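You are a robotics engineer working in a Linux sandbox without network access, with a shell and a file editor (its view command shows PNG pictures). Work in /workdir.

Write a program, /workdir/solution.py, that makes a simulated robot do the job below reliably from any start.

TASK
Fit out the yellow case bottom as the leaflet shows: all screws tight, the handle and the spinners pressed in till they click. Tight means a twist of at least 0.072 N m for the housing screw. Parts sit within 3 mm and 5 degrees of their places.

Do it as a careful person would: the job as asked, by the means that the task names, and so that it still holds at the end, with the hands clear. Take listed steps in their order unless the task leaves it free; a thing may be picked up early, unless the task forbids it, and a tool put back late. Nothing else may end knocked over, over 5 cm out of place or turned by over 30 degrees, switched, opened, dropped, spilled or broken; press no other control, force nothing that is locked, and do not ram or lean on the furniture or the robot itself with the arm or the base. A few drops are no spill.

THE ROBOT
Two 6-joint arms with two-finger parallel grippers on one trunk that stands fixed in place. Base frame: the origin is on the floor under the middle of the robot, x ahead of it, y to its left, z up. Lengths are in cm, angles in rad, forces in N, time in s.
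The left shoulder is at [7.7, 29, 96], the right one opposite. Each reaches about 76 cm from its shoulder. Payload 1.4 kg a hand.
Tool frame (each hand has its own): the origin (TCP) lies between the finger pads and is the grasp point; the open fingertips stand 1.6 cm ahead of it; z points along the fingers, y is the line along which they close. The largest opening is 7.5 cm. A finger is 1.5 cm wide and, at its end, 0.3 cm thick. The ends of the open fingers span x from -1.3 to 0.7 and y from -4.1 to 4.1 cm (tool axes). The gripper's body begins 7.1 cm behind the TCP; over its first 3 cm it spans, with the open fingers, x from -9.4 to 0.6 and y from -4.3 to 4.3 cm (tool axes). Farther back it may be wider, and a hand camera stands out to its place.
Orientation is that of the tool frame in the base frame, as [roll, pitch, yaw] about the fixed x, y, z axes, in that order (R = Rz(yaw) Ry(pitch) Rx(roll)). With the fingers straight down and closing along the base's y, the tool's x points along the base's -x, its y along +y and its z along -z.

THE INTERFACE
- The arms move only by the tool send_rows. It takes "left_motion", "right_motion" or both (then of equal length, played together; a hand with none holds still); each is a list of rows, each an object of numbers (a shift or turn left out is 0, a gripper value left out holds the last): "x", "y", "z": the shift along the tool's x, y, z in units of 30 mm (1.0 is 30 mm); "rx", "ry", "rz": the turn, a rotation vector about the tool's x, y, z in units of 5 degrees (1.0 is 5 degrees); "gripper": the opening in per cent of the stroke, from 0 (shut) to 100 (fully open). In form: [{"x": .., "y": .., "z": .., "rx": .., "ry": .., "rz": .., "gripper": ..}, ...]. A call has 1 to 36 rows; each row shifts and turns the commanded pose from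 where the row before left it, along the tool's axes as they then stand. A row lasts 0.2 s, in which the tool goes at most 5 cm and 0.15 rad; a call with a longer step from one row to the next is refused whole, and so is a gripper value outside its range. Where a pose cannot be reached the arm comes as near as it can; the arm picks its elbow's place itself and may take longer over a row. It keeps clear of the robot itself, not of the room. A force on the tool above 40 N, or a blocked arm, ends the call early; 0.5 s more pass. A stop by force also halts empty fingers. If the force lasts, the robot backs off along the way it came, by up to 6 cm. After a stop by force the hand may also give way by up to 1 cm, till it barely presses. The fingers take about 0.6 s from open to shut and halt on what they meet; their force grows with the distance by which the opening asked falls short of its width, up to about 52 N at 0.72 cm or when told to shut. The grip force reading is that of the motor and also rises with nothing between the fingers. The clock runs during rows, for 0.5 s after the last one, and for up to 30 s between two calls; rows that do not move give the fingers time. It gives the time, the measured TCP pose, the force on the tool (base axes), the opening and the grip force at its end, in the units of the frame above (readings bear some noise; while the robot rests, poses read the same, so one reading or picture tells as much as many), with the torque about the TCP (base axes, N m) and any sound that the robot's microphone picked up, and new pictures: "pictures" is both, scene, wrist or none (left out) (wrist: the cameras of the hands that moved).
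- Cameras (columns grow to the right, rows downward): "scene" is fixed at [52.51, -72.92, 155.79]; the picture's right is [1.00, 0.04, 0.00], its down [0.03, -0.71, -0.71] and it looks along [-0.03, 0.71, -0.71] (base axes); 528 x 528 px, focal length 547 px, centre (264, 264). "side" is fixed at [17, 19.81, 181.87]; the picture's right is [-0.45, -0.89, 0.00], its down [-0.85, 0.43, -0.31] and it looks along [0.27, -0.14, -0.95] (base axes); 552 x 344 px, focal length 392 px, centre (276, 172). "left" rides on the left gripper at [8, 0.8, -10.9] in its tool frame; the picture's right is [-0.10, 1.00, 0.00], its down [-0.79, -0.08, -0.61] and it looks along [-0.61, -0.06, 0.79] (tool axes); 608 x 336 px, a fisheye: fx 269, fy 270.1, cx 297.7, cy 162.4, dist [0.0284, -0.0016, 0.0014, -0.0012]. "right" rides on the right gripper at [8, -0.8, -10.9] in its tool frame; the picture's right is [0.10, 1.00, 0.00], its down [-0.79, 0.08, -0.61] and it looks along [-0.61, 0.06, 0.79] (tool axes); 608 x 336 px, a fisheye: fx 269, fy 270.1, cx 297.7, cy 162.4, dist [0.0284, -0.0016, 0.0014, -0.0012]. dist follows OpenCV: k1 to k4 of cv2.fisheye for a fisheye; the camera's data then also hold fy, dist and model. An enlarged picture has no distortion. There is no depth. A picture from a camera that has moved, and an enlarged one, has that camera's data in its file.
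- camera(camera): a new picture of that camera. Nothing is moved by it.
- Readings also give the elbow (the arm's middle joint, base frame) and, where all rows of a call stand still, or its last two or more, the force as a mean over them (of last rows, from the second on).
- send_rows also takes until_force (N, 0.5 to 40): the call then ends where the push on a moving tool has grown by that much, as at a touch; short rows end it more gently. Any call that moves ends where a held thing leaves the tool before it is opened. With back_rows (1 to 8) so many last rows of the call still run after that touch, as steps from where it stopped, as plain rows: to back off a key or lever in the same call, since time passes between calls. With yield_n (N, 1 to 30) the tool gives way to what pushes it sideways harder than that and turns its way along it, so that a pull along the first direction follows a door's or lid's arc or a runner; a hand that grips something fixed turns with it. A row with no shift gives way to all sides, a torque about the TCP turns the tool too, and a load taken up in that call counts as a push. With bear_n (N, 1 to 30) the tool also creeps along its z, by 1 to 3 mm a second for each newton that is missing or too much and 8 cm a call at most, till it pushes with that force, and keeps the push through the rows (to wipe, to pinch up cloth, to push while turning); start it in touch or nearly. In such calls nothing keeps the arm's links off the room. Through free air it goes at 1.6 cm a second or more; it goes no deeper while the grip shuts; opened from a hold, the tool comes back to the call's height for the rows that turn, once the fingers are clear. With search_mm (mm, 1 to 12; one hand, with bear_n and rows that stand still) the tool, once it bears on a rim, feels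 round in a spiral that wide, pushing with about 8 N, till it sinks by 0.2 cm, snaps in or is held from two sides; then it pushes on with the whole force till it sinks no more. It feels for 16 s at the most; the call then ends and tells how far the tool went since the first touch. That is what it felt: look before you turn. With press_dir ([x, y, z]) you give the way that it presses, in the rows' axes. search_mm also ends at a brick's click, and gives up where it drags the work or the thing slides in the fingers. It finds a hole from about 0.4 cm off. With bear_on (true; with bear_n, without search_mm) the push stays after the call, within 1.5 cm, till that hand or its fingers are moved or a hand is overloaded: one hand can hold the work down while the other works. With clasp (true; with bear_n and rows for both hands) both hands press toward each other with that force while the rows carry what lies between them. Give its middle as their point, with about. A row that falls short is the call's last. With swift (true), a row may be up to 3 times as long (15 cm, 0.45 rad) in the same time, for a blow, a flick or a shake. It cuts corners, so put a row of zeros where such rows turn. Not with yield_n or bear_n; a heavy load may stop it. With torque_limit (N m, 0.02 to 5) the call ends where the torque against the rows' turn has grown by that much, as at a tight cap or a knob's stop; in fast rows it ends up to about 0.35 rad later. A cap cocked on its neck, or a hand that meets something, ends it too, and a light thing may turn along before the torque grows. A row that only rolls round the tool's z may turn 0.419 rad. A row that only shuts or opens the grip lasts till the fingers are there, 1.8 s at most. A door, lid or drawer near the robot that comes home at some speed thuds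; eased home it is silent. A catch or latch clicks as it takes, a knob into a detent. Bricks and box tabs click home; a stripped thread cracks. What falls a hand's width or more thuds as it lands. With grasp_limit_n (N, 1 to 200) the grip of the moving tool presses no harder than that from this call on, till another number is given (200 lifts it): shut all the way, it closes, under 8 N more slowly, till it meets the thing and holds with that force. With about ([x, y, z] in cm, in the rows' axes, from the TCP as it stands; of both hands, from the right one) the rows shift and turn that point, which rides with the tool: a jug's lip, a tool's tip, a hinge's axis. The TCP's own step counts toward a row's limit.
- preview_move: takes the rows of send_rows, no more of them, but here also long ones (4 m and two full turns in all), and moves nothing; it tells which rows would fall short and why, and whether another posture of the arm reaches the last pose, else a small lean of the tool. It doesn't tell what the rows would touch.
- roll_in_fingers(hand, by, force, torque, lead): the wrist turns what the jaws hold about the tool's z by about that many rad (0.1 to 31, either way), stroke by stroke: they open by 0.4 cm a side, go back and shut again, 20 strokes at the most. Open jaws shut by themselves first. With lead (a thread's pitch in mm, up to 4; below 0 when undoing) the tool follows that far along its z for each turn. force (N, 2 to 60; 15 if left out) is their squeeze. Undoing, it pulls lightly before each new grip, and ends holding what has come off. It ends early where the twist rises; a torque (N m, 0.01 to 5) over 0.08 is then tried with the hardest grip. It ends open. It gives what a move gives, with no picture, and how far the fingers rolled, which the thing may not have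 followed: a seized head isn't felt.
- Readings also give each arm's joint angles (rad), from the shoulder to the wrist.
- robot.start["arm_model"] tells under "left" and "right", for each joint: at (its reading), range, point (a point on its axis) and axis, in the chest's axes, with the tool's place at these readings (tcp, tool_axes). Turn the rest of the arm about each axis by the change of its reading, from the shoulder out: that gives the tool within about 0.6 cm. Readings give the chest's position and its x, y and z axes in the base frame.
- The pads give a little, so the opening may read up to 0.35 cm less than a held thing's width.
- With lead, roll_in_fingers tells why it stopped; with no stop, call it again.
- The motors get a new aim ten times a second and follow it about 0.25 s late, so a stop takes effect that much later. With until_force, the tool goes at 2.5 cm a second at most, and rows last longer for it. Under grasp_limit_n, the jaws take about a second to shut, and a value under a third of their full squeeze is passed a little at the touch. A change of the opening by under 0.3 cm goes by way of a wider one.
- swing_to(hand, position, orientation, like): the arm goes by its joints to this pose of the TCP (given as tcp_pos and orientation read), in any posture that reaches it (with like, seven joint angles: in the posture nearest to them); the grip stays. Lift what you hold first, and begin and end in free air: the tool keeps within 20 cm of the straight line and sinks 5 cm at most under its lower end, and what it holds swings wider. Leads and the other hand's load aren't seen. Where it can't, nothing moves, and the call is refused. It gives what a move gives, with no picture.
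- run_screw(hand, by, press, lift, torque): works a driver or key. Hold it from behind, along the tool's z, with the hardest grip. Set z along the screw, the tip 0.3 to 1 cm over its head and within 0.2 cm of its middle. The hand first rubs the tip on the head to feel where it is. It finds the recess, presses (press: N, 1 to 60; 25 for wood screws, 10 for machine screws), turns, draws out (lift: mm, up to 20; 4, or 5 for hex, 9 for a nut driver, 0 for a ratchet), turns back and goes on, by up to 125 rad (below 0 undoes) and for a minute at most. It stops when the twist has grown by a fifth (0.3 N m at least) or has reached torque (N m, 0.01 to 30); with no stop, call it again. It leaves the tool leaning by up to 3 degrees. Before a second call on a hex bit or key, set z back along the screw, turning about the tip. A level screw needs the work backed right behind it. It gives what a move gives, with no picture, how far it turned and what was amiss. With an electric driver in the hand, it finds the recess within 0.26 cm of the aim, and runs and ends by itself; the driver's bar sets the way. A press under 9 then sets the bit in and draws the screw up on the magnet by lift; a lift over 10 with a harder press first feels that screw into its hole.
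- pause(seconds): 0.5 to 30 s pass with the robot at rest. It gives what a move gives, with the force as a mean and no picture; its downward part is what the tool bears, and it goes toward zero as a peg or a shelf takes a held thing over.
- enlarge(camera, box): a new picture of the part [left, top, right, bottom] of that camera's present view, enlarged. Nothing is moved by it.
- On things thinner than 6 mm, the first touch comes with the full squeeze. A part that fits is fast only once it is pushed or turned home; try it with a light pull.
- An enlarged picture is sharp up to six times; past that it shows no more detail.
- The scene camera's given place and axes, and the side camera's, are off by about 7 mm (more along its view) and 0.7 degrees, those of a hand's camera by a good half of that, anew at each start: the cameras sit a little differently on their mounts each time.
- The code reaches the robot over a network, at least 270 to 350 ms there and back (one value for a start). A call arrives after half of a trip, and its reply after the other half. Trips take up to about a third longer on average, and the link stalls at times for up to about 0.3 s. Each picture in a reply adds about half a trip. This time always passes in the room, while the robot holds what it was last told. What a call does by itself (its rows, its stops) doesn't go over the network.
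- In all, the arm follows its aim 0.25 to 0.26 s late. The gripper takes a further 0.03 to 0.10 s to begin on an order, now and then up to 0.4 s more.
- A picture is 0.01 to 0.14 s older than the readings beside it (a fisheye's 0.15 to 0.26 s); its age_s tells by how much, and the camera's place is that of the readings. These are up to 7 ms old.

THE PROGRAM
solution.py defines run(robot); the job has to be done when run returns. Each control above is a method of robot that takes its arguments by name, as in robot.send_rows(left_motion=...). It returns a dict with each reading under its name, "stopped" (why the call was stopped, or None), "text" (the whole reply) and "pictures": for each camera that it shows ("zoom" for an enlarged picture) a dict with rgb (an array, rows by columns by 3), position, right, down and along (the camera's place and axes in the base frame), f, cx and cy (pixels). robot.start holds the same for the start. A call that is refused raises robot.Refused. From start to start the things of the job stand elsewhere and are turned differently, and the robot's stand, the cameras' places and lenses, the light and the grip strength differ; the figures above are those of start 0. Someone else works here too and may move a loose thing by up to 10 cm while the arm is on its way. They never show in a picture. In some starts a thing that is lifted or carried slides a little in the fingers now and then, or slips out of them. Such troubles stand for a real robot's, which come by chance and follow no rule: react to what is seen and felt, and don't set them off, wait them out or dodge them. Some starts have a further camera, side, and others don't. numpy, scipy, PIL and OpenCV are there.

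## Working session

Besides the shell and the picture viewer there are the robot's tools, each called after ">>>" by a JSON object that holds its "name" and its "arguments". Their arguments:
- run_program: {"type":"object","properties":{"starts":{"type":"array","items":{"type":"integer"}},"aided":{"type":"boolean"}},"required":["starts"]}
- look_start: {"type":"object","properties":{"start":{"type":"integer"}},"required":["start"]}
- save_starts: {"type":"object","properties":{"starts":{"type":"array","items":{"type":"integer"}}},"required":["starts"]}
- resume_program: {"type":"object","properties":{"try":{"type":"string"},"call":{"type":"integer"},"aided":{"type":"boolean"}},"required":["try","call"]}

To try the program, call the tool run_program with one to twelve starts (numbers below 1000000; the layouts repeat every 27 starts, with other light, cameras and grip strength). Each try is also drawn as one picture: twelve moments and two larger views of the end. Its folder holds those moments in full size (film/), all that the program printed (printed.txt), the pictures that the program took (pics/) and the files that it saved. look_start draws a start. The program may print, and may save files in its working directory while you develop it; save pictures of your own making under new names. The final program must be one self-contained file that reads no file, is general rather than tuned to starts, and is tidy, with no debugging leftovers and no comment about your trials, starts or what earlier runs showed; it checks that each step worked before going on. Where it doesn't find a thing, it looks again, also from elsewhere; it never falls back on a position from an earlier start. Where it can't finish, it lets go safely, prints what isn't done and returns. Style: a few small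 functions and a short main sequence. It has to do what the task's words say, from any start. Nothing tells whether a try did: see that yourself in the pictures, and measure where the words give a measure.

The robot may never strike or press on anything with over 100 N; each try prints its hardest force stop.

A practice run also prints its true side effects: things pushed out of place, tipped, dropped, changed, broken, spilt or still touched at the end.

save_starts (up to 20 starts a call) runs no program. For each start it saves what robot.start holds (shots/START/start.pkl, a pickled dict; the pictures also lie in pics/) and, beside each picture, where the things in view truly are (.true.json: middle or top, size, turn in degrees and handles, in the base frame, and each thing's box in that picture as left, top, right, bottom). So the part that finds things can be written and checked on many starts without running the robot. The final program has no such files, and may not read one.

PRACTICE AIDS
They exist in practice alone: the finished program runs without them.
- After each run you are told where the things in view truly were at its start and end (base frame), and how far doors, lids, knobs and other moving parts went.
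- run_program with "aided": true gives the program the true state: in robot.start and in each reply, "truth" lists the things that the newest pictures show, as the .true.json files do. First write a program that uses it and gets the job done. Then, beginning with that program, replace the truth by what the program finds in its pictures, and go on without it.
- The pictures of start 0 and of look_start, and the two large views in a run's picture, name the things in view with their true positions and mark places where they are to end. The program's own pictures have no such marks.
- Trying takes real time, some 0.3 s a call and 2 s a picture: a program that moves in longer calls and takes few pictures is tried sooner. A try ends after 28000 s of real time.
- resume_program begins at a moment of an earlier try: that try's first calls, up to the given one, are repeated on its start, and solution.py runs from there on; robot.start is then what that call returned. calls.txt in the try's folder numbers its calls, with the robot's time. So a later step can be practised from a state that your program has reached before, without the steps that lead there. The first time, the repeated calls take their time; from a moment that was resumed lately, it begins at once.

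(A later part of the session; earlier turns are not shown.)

```bash
cd /workdir; ls; wc -l src/*
```

```text
__pycache__
ba1.py
cal0.pkl
dev.py
e1.py
e10.py
e11.py
e12.py
e13.py
e14.py
e15.py
e16.py
e17.py
e18.py
e19.py
e2.py
e20.py
e21.py
e22.py
e23.py
e3.py
e4.py
e5.py
e6.py
e7.py
e8.py
e9.py
ev.sh
fake.py
finds036.pkl
geo.py
kin.py
lib0.py
mk.sh
models0.py
mont.py
off.py
pics
plot.py
runs
shots
solution.py
src
src_v1
src_v2
src_v3
src_v4
start0
t1.py
t10.py
t11.py
t12.py
t13.py
t14.py
t15.py
t16.py
t17.py
t18.py
t19.py
t2.py
t20.py
t21.py
t22.py
t23.py
t24.py
t25.py
t26.py
t27.py
t28.py
t29.py
t3.py
t30.py
t31.py
t32.py
t33.py
t34.py
t35.py
t36.py
t37.py
t38.py
t39.py
t4.py
t40.py
t41.py
t42.py
t43.py
t44.py
t45.py
t46.py
t47.py
t48.py
t49.py
t5.py
t6.py
t7.py
t8.py
t9.py
tl.py
tools_leaf.py
xdraw.py
xh.py
   73 src/a_head.py
  134 src/b_shapes.py
  244 src/c_vision.py
  227 src/d_arm.py
  243 src/e_bench.py
  176 src/f_plan.py
  189 src/g_act.py
   86 src/h_screw.py
  128 src/i_find.py
  156 src/j_job.py
 1656 total
```

```bash
cd /workdir; cat src/a_head.py src/b_shapes.py src/c_vision.py
```

```text
from operator import itemgetter

import cv2
import numpy as np
from scipy.optimize import least_squares
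from scipy.spatial import ConvexHull
from scipy.spatial.transform import Rotation

DEG = np.pi / 180
UP = np.array([0.0, 0.0, 1.0])


# ---------------------------------------------------------------- poses (4 x 4 matrices, cm)

def pose(shift=(0, 0, 0), turn=(0, 0, 0)):
    T = np.eye(4)
    T[:3, :3] = Rotation.from_rotvec(turn).as_matrix()
    T[:3, 3] = shift
    return T


def frame(axes, origin):
    return pose(origin, Rotation.from_matrix(axes).as_rotvec())


def hand(position, heading, tilt):
    """Tool pose with the fingers down, leaning forward by tilt in the direction of heading."""
    return pose(position, heading * UP) @ pose(turn=(0, np.pi - tilt, 0))


def flat(x=0.0, y=0.0, z=0.0, yaw=0.0):
    return pose((x, y, z), yaw * UP)


def inv(T):
    return np.linalg.inv(T)


def apply(T, points):
    return np.asarray(points, float) @ T[:3, :3].T + T[:3, 3]


def yaw_of(T):
    return np.arctan2(T[1, 0], T[0, 0])


def wrap(angle):
    return (angle + np.pi) % (2 * np.pi) - np.pi


def unit(v):
    return v / (np.linalg.norm(v, axis=-1, keepdims=True) + 1e-12)


def gap(A, B):
    """Shift and turn, in base axes, that take pose A to pose B."""
    return np.r_[B[:3, 3] - A[:3, 3], Rotation.from_matrix(B[:3, :3] @ A[:3, :3].T).as_rotvec()]


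def nudged(T, step):
    """Pose T shifted and turned about its own origin, in base axes."""
    out = pose(turn=step[3:]) @ T
    out[:3, 3] = T[:3, 3] + step[:3]
    return out


def raised(T, height):
    return flat(z=height) @ T


def between(A, B, count):
    """So many poses on the straight way from A to B, the last being B."""
    return np.array([nudged(A, gap(A, B) * (k + 1) / count) for k in range(count)])
# ---------------------------------------------------------------- shapes of the things

DARK, YELLOW, BLUE, LIGHT, WOOD, HUB, STEEL, BLACK = range(8)


class Shape:
    """A union of convex solids, each given as (corner points, tone), with points along its edges."""

    def __init__(self, solids, spacing=0.3):
        self.solids, self.spacing, self.hulls, rows = solids, spacing, [], []
        self.boxes = np.array([(points.min(axis=0), points.max(axis=0)) for points, _ in solids])
        self.low, self.high = self.boxes[:, 0].min(axis=0), self.boxes[:, 1].max(axis=0)
        for points, tone in solids:
            hull = ConvexHull(points)
            middle = (hull.min_bound + hull.max_bound) / 2
            self.hulls.append((np.unique(hull.equations.round(6), axis=0), tone, middle,
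                               np.linalg.norm(hull.points - middle, axis=1).max()))
            for i, k in np.argwhere(hull.neighbors > np.arange(len(hull.neighbors))[:, None]):
                n1, n2 = hull.equations[[i, hull.neighbors[i, k]], :3]
                a, b = hull.points[np.delete(hull.simplices[i], k)]
                length = np.linalg.norm(b - a)
                if n1 @ n2 < 0.9999 and length > 0.03:
                    count = int(np.ceil(length / spacing))
                    rows += [np.r_[a + (b - a) * (j + 0.5) / count, (b - a) / length, n1, n2] for j in range(count)]
        self.points, self.tangents, self.normals1, self.normals2 = np.split(np.array(rows), 4, axis=1)

    def cast(self, eye, rays):
        """Distance, tone and face normal of the first hit of each ray, all in the shape's axes."""
        depth, tones, faces = np.full(len(rays), np.inf), np.full(len(rays), BLUE), np.zeros((len(rays), 3))
        for planes, tone, middle, radius in self.hulls:
            near = np.flatnonzero((middle - eye) @ (middle - eye) - (rays @ (middle - eye)) ** 2 < radius ** 2)
            slope = rays[near] @ planes[:, :3].T + 1e-12
            reach = -(planes[:, :3] @ eye + planes[:, 3]) / slope
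            entry = np.where(slope < 0, reach, -np.inf)
            first = entry.max(axis=1)
            hit = (first > 0) & (first < np.where(slope > 0, reach, np.inf).min(axis=1)) & (first < depth[near])
            depth[near[hit]], tones[near[hit]] = first[hit], tone
            faces[near[hit]] = planes[entry[hit].argmax(axis=1), :3]
        return depth, tones, faces


def box(xs, ys, zs):
    return np.array([(x, y, z) for x in xs for y in ys for z in zs], float)


def lathe(profile, x=0.0, y=0.0, sides=20):
    """Points of a body turned about the vertical through (x, y); the profile lists (radius, z)."""
    angles = np.arange(sides) * 2 * np.pi / sides
    return np.array([(x + r * np.cos(a), y + r * np.sin(a), z) for r, z in profile for a in angles])


def disc(radius, z, x=0.0, y=0.0, sides=20):
    return lathe([(radius, z - 0.02), (radius, z + 0.004)], x, y, sides)


def rounded(xs, ys, zs, radius):
    """Points of a box with rounded edges."""
    core = box(*[(low + radius, high - radius) for low, high in (xs, ys, zs)])
    return (core[:, None] + radius * unit(box(*[(-1, 0, 1)] * 3))).reshape(-1, 3)


def moved(solids, T):
    return [(apply(T, points), tone) for points, tone in solids]


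def joined(shapes):
    """One shape out of several, each given with its pose."""
    return Shape([solid for shape, T in shapes for solid in moved(shape.solids, T)], min(shape.spacing for shape, _ in shapes))


DECK, POCKET_FLOOR, FLANGE, BLOCK, HOLE_X, BORE_X = 4.0, 4.8, 0.47, 2.2, -2.4, 1.45
AXLE = np.array([1.6, 0, 3.6])
POCKETS = [flat(end * 11.8, side * 6.2, POCKET_FLOOR, np.pi * (end < 0)) for end in (1, -1) for side in (1, -1)]


def case_solids():
    arc = np.linspace(0, np.pi / 2, 6)
    profile = [(2.0, 0.0)] + [(1.3 + 0.7 * np.cos(a), DECK - 0.7 + 0.7 * np.sin(a)) for a in arc]
    corner = np.array([(15 + r * np.cos(a), 8.5 + r * np.sin(a), z) for r, z in profile for a in arc])
    solids = [(np.concatenate([corner * signs for signs in box((-1, 1), (-1, 1), (1,))]), YELLOW),
              (box((-15, 15), (-10.505, 10.505), (0, 1.1)), DARK), (box((-17.005, 17.005), (-8.5, 8.5), (0, 1.1)), DARK)]
    solids += [(lathe([(0.4, DECK), (0.4, 4.8), (0.3, 4.9)], x, 0, 12), DARK) for x in (-5, 5)]
    wall = [(0.45, 0), (0.45, 0.4), (0.2, 0.4), (0.06, 0.2), (0.06, 0)]
    pocket = [(box((-4.15, 4.15), (-3.25, 3.25), (DECK - POCKET_FLOOR, 0)), YELLOW), (disc(0.27, 0, HOLE_X, 0, 12), DARK)]
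    for k in (-1, 1):
        pocket.append((np.array([(k * (3.7 + out), y, z) for out, z in wall for y in (-3.25, 3.25)]), YELLOW))
        pocket.append((np.array([(x, k * (2.8 + out), z) for out, z in wall for x in (-4.15, 4.15)]), YELLOW))
    return solids + [solid for T in POCKETS for solid in moved(pocket, T)]


def spinner_solids():
    def turned(profile):
        return lathe(profile, sides=28)[:, [0, 2, 1]] + AXLE
    solids = [(lathe([(1.4, 0), (1.4, 0.7)]), DARK), (lathe([(0.45, 0), (0.45, -1.8)], sides=12), STEEL),
              (np.vstack([turned([(1, -0.55), (1, 0.55)]), box((-0.8, 0.8), (-0.55, 0.55), (0.7,))]), DARK)]
    for k in (-1, 1):
        solids += [(turned([(2.3, k * 2.15), (2.44, k * 2.09), (2.5, k * 1.95), (2.5, k * 0.85), (2.44, k * 0.71), (2.3, k * 0.65)]), DARK),
                   (turned([(1.7, k * 2.13), (1.7, k * 2.154)]), HUB), (turned([(0.5, k * 2.13), (0.5, k * 2.158)]), DARK)]
    return solids


def finger_solids():
    """The finger on the tool's +y side, its inner face at y = 0."""
    def section(z, inner, front, back, inset=0.0):
        return [(x, y, z) for x, outer in ((0.6 - inset, front), (-0.78 - 0.72 * (1.6 - z) + inset, back)) for y in (inner, outer)]
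    knee = section(-1.25, 0.1, 0.77, 0.6)
    tip = section(1.62, 0.12, 0.24, 0.24, 0.12) + section(1.5, 0.08, 0.3, 0.3) + section(0.85, 0, 0.1, 0.1)
    return [(np.array(tip + knee), DARK), (np.array(knee + section(-5.3, 0.32, 2.43, 1.9)), DARK)]


CASE, SPINNER = Shape(case_solids()), Shape(spinner_solids())
HOUSING = Shape([(box((-3.7, -0.8), (-2.8, 2.8), (0, FLANGE)), DARK), (box((-0.8, 3.7), (-2.8, 2.8), (0, BLOCK)), DARK),
                 (disc(0.84, BLOCK, BORE_X), BLACK), (disc(0.66, FLANGE, HOLE_X, 0, 16), LIGHT),
                 (disc(0.3, FLANGE + 0.004, HOLE_X, 0, 12), DARK)], 0.2)
HANDLE = Shape([(rounded((-6.2, 6.2), (-1.2, 1.2), (2.3, 3.3), 0.37), DARK)]
               + [(box(xs, (-1.2, 1.2), (0, 2.4)), DARK) for xs in ((-6.2, -3.8), (3.8, 6.2))])
SCREW = Shape([(lathe([(0.45, 0), (0.45, 0.29), (0.36, 0.47)], sides=16), STEEL),
               (lathe([(0.25, 0), (0.25, -1.02), (0.16, -1.14)], sides=12), STEEL)], 0.06)
BUSH = Shape([(lathe([(1.3, 0), (1.3, 0.4)], sides=24), LIGHT), (lathe([(0.8, 0), (0.8, -1.2)]), LIGHT), (disc(0.56, 0.4), STEEL)], 0.15)
SCREW_RACK = Shape([(box((-7.8, 7.8), (-1.6, 1.6), (0, 1.2)), DARK)])
BUSH_RACK = Shape([(box((-7.8, 7.8), (-1.6, 1.6), (0, 1.2)), WOOD)])
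SPINNER_RACK = Shape([(box((-6.2, 6.2), (-6.2, 6.2), (0, 2.2)), WOOD)])
DRIVER = Shape([(lathe(profile, sides=12)[:, [2, 0, 1]] + 1.55 * UP, tone) for profile, tone in (
    ([(0.8, -10.2), (1.45, -9.4), (1.6, -7.3)], YELLOW), ([(1.6, -7.3), (1.55, -3.5), (1.15, -1)], DARK),
    ([(1.15, -1), (1.3, 0.4), (0.9, 1.3)], YELLOW), ([(0.27, 1.3), (0.27, 10.2)], STEEL))])
SCREW_SLOTS, BUSH_SLOTS = ([flat(x, 0, z) for x in (-6, -2, 2, 6)] for z in (1.55, 1.6))
SPINNER_SLOTS = [pose((x, y, 2.25), (0, 2 * DEG, 0)) for x in (-4.5, 4.5) for y in (-4.5, 4.5)]
FINGERS = [Shape([(points * (1, k, 1), tone) for points, tone in finger_solids()], 0.15) for k in (-1, 1)]
PALM = Shape([(box((-9.4, 0.6), (-6.4, 6.4), (-12, -5.3)), DARK)], 20)


def gripper(T, width):
    """The shapes of a gripper at tool pose T, with their poses."""
    return [(finger, T @ flat(y=k * width / 2)) for k, finger in zip((-1, 1), FINGERS)] + [(PALM, T)]
# ---------------------------------------------------------------- seeing

class View:
    """A picture with the pose of its camera, and the other things that may hide what is looked for."""

    def __init__(self, picture, camera, others=()):
        self.camera, self.eye, self.others = camera, camera[:3, 3], list(others)
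        self.focal = np.array([picture["f"], picture.get("fy", picture["f"])])
        self.dist = picture.get("dist")
        self.centre = np.array([picture["cx"], picture["cy"]]) - 0.5
        self.rgb = cv2.GaussianBlur(picture["rgb"].astype(np.float32), (0, 0), 0.7)
        self.size = np.array(self.rgb.shape[1::-1])
        self.tones = tone_maps(self.rgb)

    def project(self, points):
        v = (points - self.eye) @ self.camera[:3, :3]
        if self.dist is None:
            return self.centre + self.focal * v[..., :2] / np.maximum(v[..., 2:], 1e-3)
        side = np.linalg.norm(v[..., :2], axis=-1, keepdims=True) + 1e-9
        angle = np.arctan2(side, v[..., 2:])
        bend = np.polyval([*self.dist[::-1], 1], np.minimum(angle, 1.3) ** 2)
        return self.centre + self.focal * v[..., :2] / side * angle * bend

    def rays(self, pixels):
        v = (pixels - self.centre) / self.focal
        if self.dist is None:
            return unit(np.c_[v, np.ones(len(v))]) @ self.camera[:3, :3].T
        angle = radius = np.linalg.norm(v, axis=1) + 1e-9
        for _ in range(4):
            angle = radius / np.polyval([*self.dist[::-1], 1], angle ** 2)
        return np.c_[v * (np.sin(angle) / radius)[:, None], np.cos(angle)] @ self.camera[:3, :3].T

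    def inside(self, pixels):
        ok = np.all((pixels > 3) & (pixels < self.size - 4), axis=-1)
        return ok if self.dist is None else ok & (np.linalg.norm(pixels - self.centre, axis=-1) < 0.47 * self.size[0])

    def cast(self, things, pixels):
        """Distance, tone, face normal and number of the thing that each pixel should show."""
        rays, count = self.rays(pixels), len(pixels)
        depth, tones, faces, which = np.full(count, np.inf), np.full(count, BLUE), np.zeros((count, 3)), np.full(count, -1)
        for i, (shape, T) in enumerate(things):
            d, tone, face = shape.cast(apply(inv(T), self.eye), rays @ T[:3, :3])
            hit = d < depth
            depth[hit], tones[hit], faces[hit], which[hit] = d[hit], tone[hit], face[hit] @ T[:3, :3].T, i
        return depth, tones, faces, which

    def share_shown(self, shape, T):
        """How much of a shape lies in the picture and in front of the other things."""
        points = apply(T, shape.points[::max(1, len(shape.points) // 150)])
        pixels = self.project(points)
        return np.mean(self.inside(pixels) & (self.cast(self.others, pixels)[0] > np.linalg.norm(points - self.eye, axis=1) - 0.3))


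def camera_pose(picture):
    return frame(np.transpose([picture["right"], picture["down"], picture["along"]]), picture["position"])


def sample(image, pixels):
    rows = np.asarray(pixels, np.float32).reshape(-1, pixels.shape[-2], 2)
    values = cv2.remap(image, rows, None, cv2.INTER_LINEAR, borderMode=cv2.BORDER_REPLICATE)
    return values.reshape(pixels.shape[:-1] + image.shape[2:])


LOOKS = np.array([(1, 0, 0, 0), (0, 1, 0, 0), (0, 0, 1, 0), (0, 0, 0, 1), (0.2, 0.2, 0, 0.6), (0.3, 0, 0.1, 0.6),
                  (0.5, 0, 0, 0.5), (1, 0, 0, 0)])
LEVELS = np.array([1, 3, 3, 4, 3, 3, np.nan, 0])


def tone_maps(rgb):
    """How well each pixel agrees, from 0 to 1, with DARK, YELLOW, BLUE and LIGHT."""
    def ramp(value, low, high):
        return np.clip((value - low) / (high - low), 0, 1)
    value = rgb.max(axis=2)
    bright = value / max(np.percentile(value[::4, ::4], 85), 90)
    warm = (rgb[..., 0] - rgb[..., 2]) / (rgb.sum(axis=2) + 40)
    dark = ramp(bright + 0.8 * np.maximum(warm, -0.5 * warm), 0.6, 0.42)
    yellow, blue = ramp(warm, 0.08, 0.2) * (1 - dark), ramp(-warm, 0.12, 0.22) * (1 - dark)
    return np.dstack([dark, yellow, blue, 1 - dark - yellow - blue]).astype(np.float32)


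class Outline:
    """The edge points of a shape that a view should show, and the tones on their two sides."""

    def __init__(self, view, shape, T, limit=900):
        points = apply(T, shape.points)
        toward = view.eye - points
        face1, face2 = (np.sum(n @ T[:3, :3].T * toward, axis=1) > 0 for n in (shape.normals1, shape.normals2))
        sharp = np.sum(shape.normals1 * shape.normals2, axis=1) < 0.75
        pixels = view.project(points)
        keep = np.flatnonzero(((face1 != face2) | (face1 & sharp)) & view.inside(pixels))
        points, pixels, distance = points[keep], pixels[keep], np.linalg.norm(toward[keep], axis=1)
        across = unit(view.project(points + 0.01 * shape.tangents[keep] @ T[:3, :3].T) - pixels)[:, ::-1] * (1, -1)
        things = [(shape, T)] + view.others
        found = view.cast(things, np.concatenate([pixels - across, pixels + across]))
        depth, tones, faces, which = (np.array(np.split(a, 2)) for a in found)
        slack = 0.05 + 5 * distance / view.focal[0]
        seen = (depth.max(axis=0) > distance - slack) & (depth.min(axis=0) > distance - 0.4 - 2 * slack)
        seen &= np.any((which == 0) & (depth < distance + slack), axis=0)
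        seen &= (tones[0] != tones[1]) | (np.sum(faces[0] * faces[1], axis=1) < 0.8) | (np.ptp(np.minimum(depth, 999), axis=0) > 3 * slack)
        index = np.flatnonzero(seen)
        index = index[np.linspace(0, len(index) - 1, min(limit, len(index))).astype(int)]
        self.view, self.points, self.across, self.tones = view, shape.points[keep][index], across[index], tones[:, index]

    def motion(self, T):
        """Pixels of the points at pose T, and their rates of change with the six parts of a nudge."""
        pixels = self.view.project(apply(T, self.points))
        moved = [self.view.project(apply(nudged(T, 1e-4 * step), self.points)) for step in np.eye(6)]
        return pixels, (np.array(moved) - pixels) * 1e4

    def agreement(self, pixels, width):
        """How well the tones on both sides of the points agree with the picture, for many sets of pixels."""
        marked = np.flatnonzero(self.tones[0] != self.tones[1])
        if not len(marked):
            return 0.0
        pixels, across = pixels[..., marked, :], self.across[marked]
        signs = (LOOKS[self.tones[1, marked]] - LOOKS[self.tones[0, marked]]) / 2
        maps = cv2.GaussianBlur(self.view.tones, (0, 0), width / 2)
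        step = sample(maps, pixels + width * across) - sample(maps, pixels - width * across)
        return np.sum(step * signs, axis=(-1, -2)) / len(marked)

    def offsets(self, pixels, reach):
        """For each point, how far off the best edge of the picture lies and how clear that edge is."""
        steps = np.arange(-reach - 1.5, reach + 1.6, 0.5)
        along = self.across[:, None, ::-1] * (1, -1)
        line = pixels[:, None] + steps[:, None] * self.across[:, None]
        profile = sum(sample(self.view.rgb, line + k * along) for k in (-1, 0, 1)) / 3
        slope = profile[:, 4:] - profile[:, :-4]
        size = np.linalg.norm(slope, axis=2)
        lighter = np.nan_to_num(LEVELS[self.tones[1]] - LEVELS[self.tones[0]]) * (self.tones.min(axis=0) != BLUE)
        warmer = (1.0 * (self.tones[1] == YELLOW) - (self.tones[0] == YELLOW))
        wrong = np.where((warmer != 0)[:, None], warmer[:, None] * (slope[..., 0] - slope[..., 2]), lighter[:, None] * slope.sum(axis=2)) < 0
        contrast = size / (np.linalg.norm(profile[:, 2:-2], axis=2) + 30)
        faint = np.any(self.tones == STEEL, axis=0) & np.any(np.isin(self.tones, (BLUE, YELLOW)), axis=0)
        typical = np.where(self.tones[0] == self.tones[1], 0.08, np.where(faint, 0.2, 0.35))[:, None]
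        peak = (size[:, 1:-1] >= size[:, :-2]) & (size[:, 1:-1] > size[:, 2:]) & ~wrong[:, 1:-1]
        clear = peak * (contrast ** 2 / (contrast ** 2 + typical ** 2))[:, 1:-1]
        best = np.argmax(clear * np.exp(-0.7 * (steps[3:-3] / reach) ** 2), axis=1)
        rows = np.arange(len(best))
        before, at, after = (size[rows, best + k] for k in range(3))
        shift = np.clip(0.25 * (after - before) / np.maximum(2 * at - before - after, 1e-6), -0.25, 0.25)
        return steps[3:-3][best] + shift, clear[rows, best]


def rough_fit(outline, T, spread):
    """Search the poses within the given spread of T for the one whose tones agree best with the picture."""
    pixels, rates = outline.motion(T)
    draws = np.random.default_rng(0).standard_normal((600, 6))
    best, root = np.zeros(6), np.eye(6)
    rates = (spread.T @ rates.reshape(6, -1))
    for _ in range(7):
        trials = best + draws @ root.T
        moves = (trials @ rates).reshape(len(trials), -1, 2)
        width = np.clip(0.35 * np.median(moves.std(axis=0)), 1.5, 10)
        score = outline.agreement(pixels + moves, width) - 0.003 * np.sum(trials ** 2, axis=1)
        elite = trials[np.argsort(-score)[:25]]
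        best, root = elite.mean(axis=0), np.linalg.cholesky(1.3 * np.cov(elite.T) + 0.1 * root @ root.T)
    return nudged(T, spread @ best)


def fine_fit(outlines, T, prior, spread, reaches):
    """Pull the outlines onto the pictures' edges. Gives the pose, the share of points that match, and the covariance."""
    stiff = np.linalg.inv(spread @ spread.T)
    for reach in reaches:
        rows, offsets, clears = [], [], []
        for outline in outlines:
            pixels, rates = outline.motion(T)
            offset, clear = outline.offsets(pixels, reach)
            rows.append(np.sum(rates * outline.across, axis=2).T)
            offsets.append(offset)
            clears.append(clear)
        A, b, clear, step = np.concatenate(rows), np.concatenate(offsets), np.concatenate(clears), np.zeros(6)
        for scale in (1.0, 0.6, 0.4, 0.3):
            weight = 0.5 * clear / (1 + ((b - A @ step) / (scale * reach)) ** 2) ** 2
            H = stiff + A.T @ (weight[:, None] * A)
            step = np.linalg.solve(H, stiff @ gap(T, prior) + A.T @ (weight * b))
        T = nudged(T, step)
    return T, np.mean((clear > 0.3) & (np.abs(b - A @ step) < 1.2)), np.linalg.inv(H)


def fit(views, shape, prior, spread, start=None, first="rough"):
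    """Pose of a shape near the prior pose; spread maps six unit deviations to a nudge."""
    T = prior if start is None else start
    for stage in (first, (5, 4, 3), (2.5, 2, 2, 2)):
        outlines = [o for o in (Outline(v, shape, T, 300 if stage is first else 900) for v in views) if len(o.points) > 12]
        if not outlines:
            return prior, 0.0, spread @ spread.T
        if stage == "rough":
            T = rough_fit(outlines[0], T, spread)
        else:
            T, match, covariance = fine_fit(outlines, T, prior, spread, stage)
    return T, match, covariance


def best_fit(views, shape, prior, spread, enough=0.8, tries=6):
    """Like fit, but from further first guesses for as long as the outline matches poorly."""
    best, draws = fit(views, shape, prior, spread), np.random.default_rng(1)
    for k in range(tries):
        if best[1] < enough:
            vague = spread @ np.linalg.eigh(inv(spread) @ best[2] @ inv(spread).T)[1][:, -1]
            start, first = [(prior, (16, 12, 9, 7)), (nudged(best[0], 0.7 * vague), (12, 9, 7)), (nudged(best[0], -0.7 * vague), (12, 9, 7)),
                            (nudged(prior, spread @ draws.standard_normal(6) * 0.7), "rough")][min(k, 3)]
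            best = max(best, fit(views, shape, prior, spread, start, first), key=itemgetter(1))
    return best


def loose(shift, turn, rise=None, lean=None):
    """Spread of a pose: level shift, turn about the vertical, and, if they differ, height and lean."""
    rise, lean = shift if rise is None else rise, turn if lean is None else lean
    return np.diag([shift, shift, rise, lean * DEG, lean * DEG, turn * DEG])


def seen_from(eye, T, shift, turn):
    """Spread of a pose that comes from the camera itself being off."""
    spread = loose(shift, turn)
    spread[:3, 3:] = turn * DEG * np.cross(np.eye(3), T[:3, 3] - eye).T
    return spread


def scan(view, shape, rest, middle, radius, count):
    """Likely poses of a shape that lies like the pose rest, but anywhere round middle and at any heading."""
    corners = apply(rest, box(*zip(shape.low, shape.high)))
    low, high = corners.min(axis=0), corners.max(axis=0)
    margin = 0.5 + 0.06 * (high - low).max()
    grid = box(*[np.linspace(low[k] - margin, high[k] + margin, 13) for k in (0, 1)], (high[2] + 1,))
    eye = rest[:3, 3] + 1000 * UP
    depth, tones, _ = shape.cast(apply(inv(rest), eye), unit(grid - eye) @ rest[:3, :3])
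    on = np.isfinite(depth)
    points = np.c_[grid[:, :2], np.where(on, eye[2] - depth, low[2])] - rest[:3, 3]
    weights = np.where(on[:, None], LOOKS[tones] / on.sum(), (1 - LOOKS[tones[on]].mean(axis=0)) / (~on).sum())
    step = margin / 1.5
    spots = box(*[np.arange(c - radius, c + radius, step) for c in middle[:2]], (rest[2, 3],))
    pixels = view.project(spots + (high[2] - rest[2, 3]) / 2 * UP)
    keep = view.inside(pixels) & (sample(view.tones, pixels[None])[0, :, BLUE] < 0.6) & (view.cast(view.others, pixels)[3] < 0)
    spots, yaws, maps = spots[keep], np.arange(0, 360, 12) * DEG, cv2.GaussianBlur(view.tones, (0, 0), 1.5)
    if not len(spots):
        return []
    scores = np.array([np.sum(sample(maps, view.project(spots[:, None] + apply(flat(yaw=yaw), points))) * weights, axis=(1, 2))
                       for yaw in yaws])
    found = []
    while len(found) < count and scores.max() > 1.2:
        k, i = np.unravel_index(scores.argmax(), scores.shape)
        found.append(nudged(rest, np.r_[spots[i] - rest[:3, 3], yaws[k] * UP]))
        scores[np.ix_(np.abs(wrap(yaws - yaws[k])) < 0.7, np.linalg.norm(spots - spots[i], axis=1) < 3 * margin)] = 0
    return found
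```

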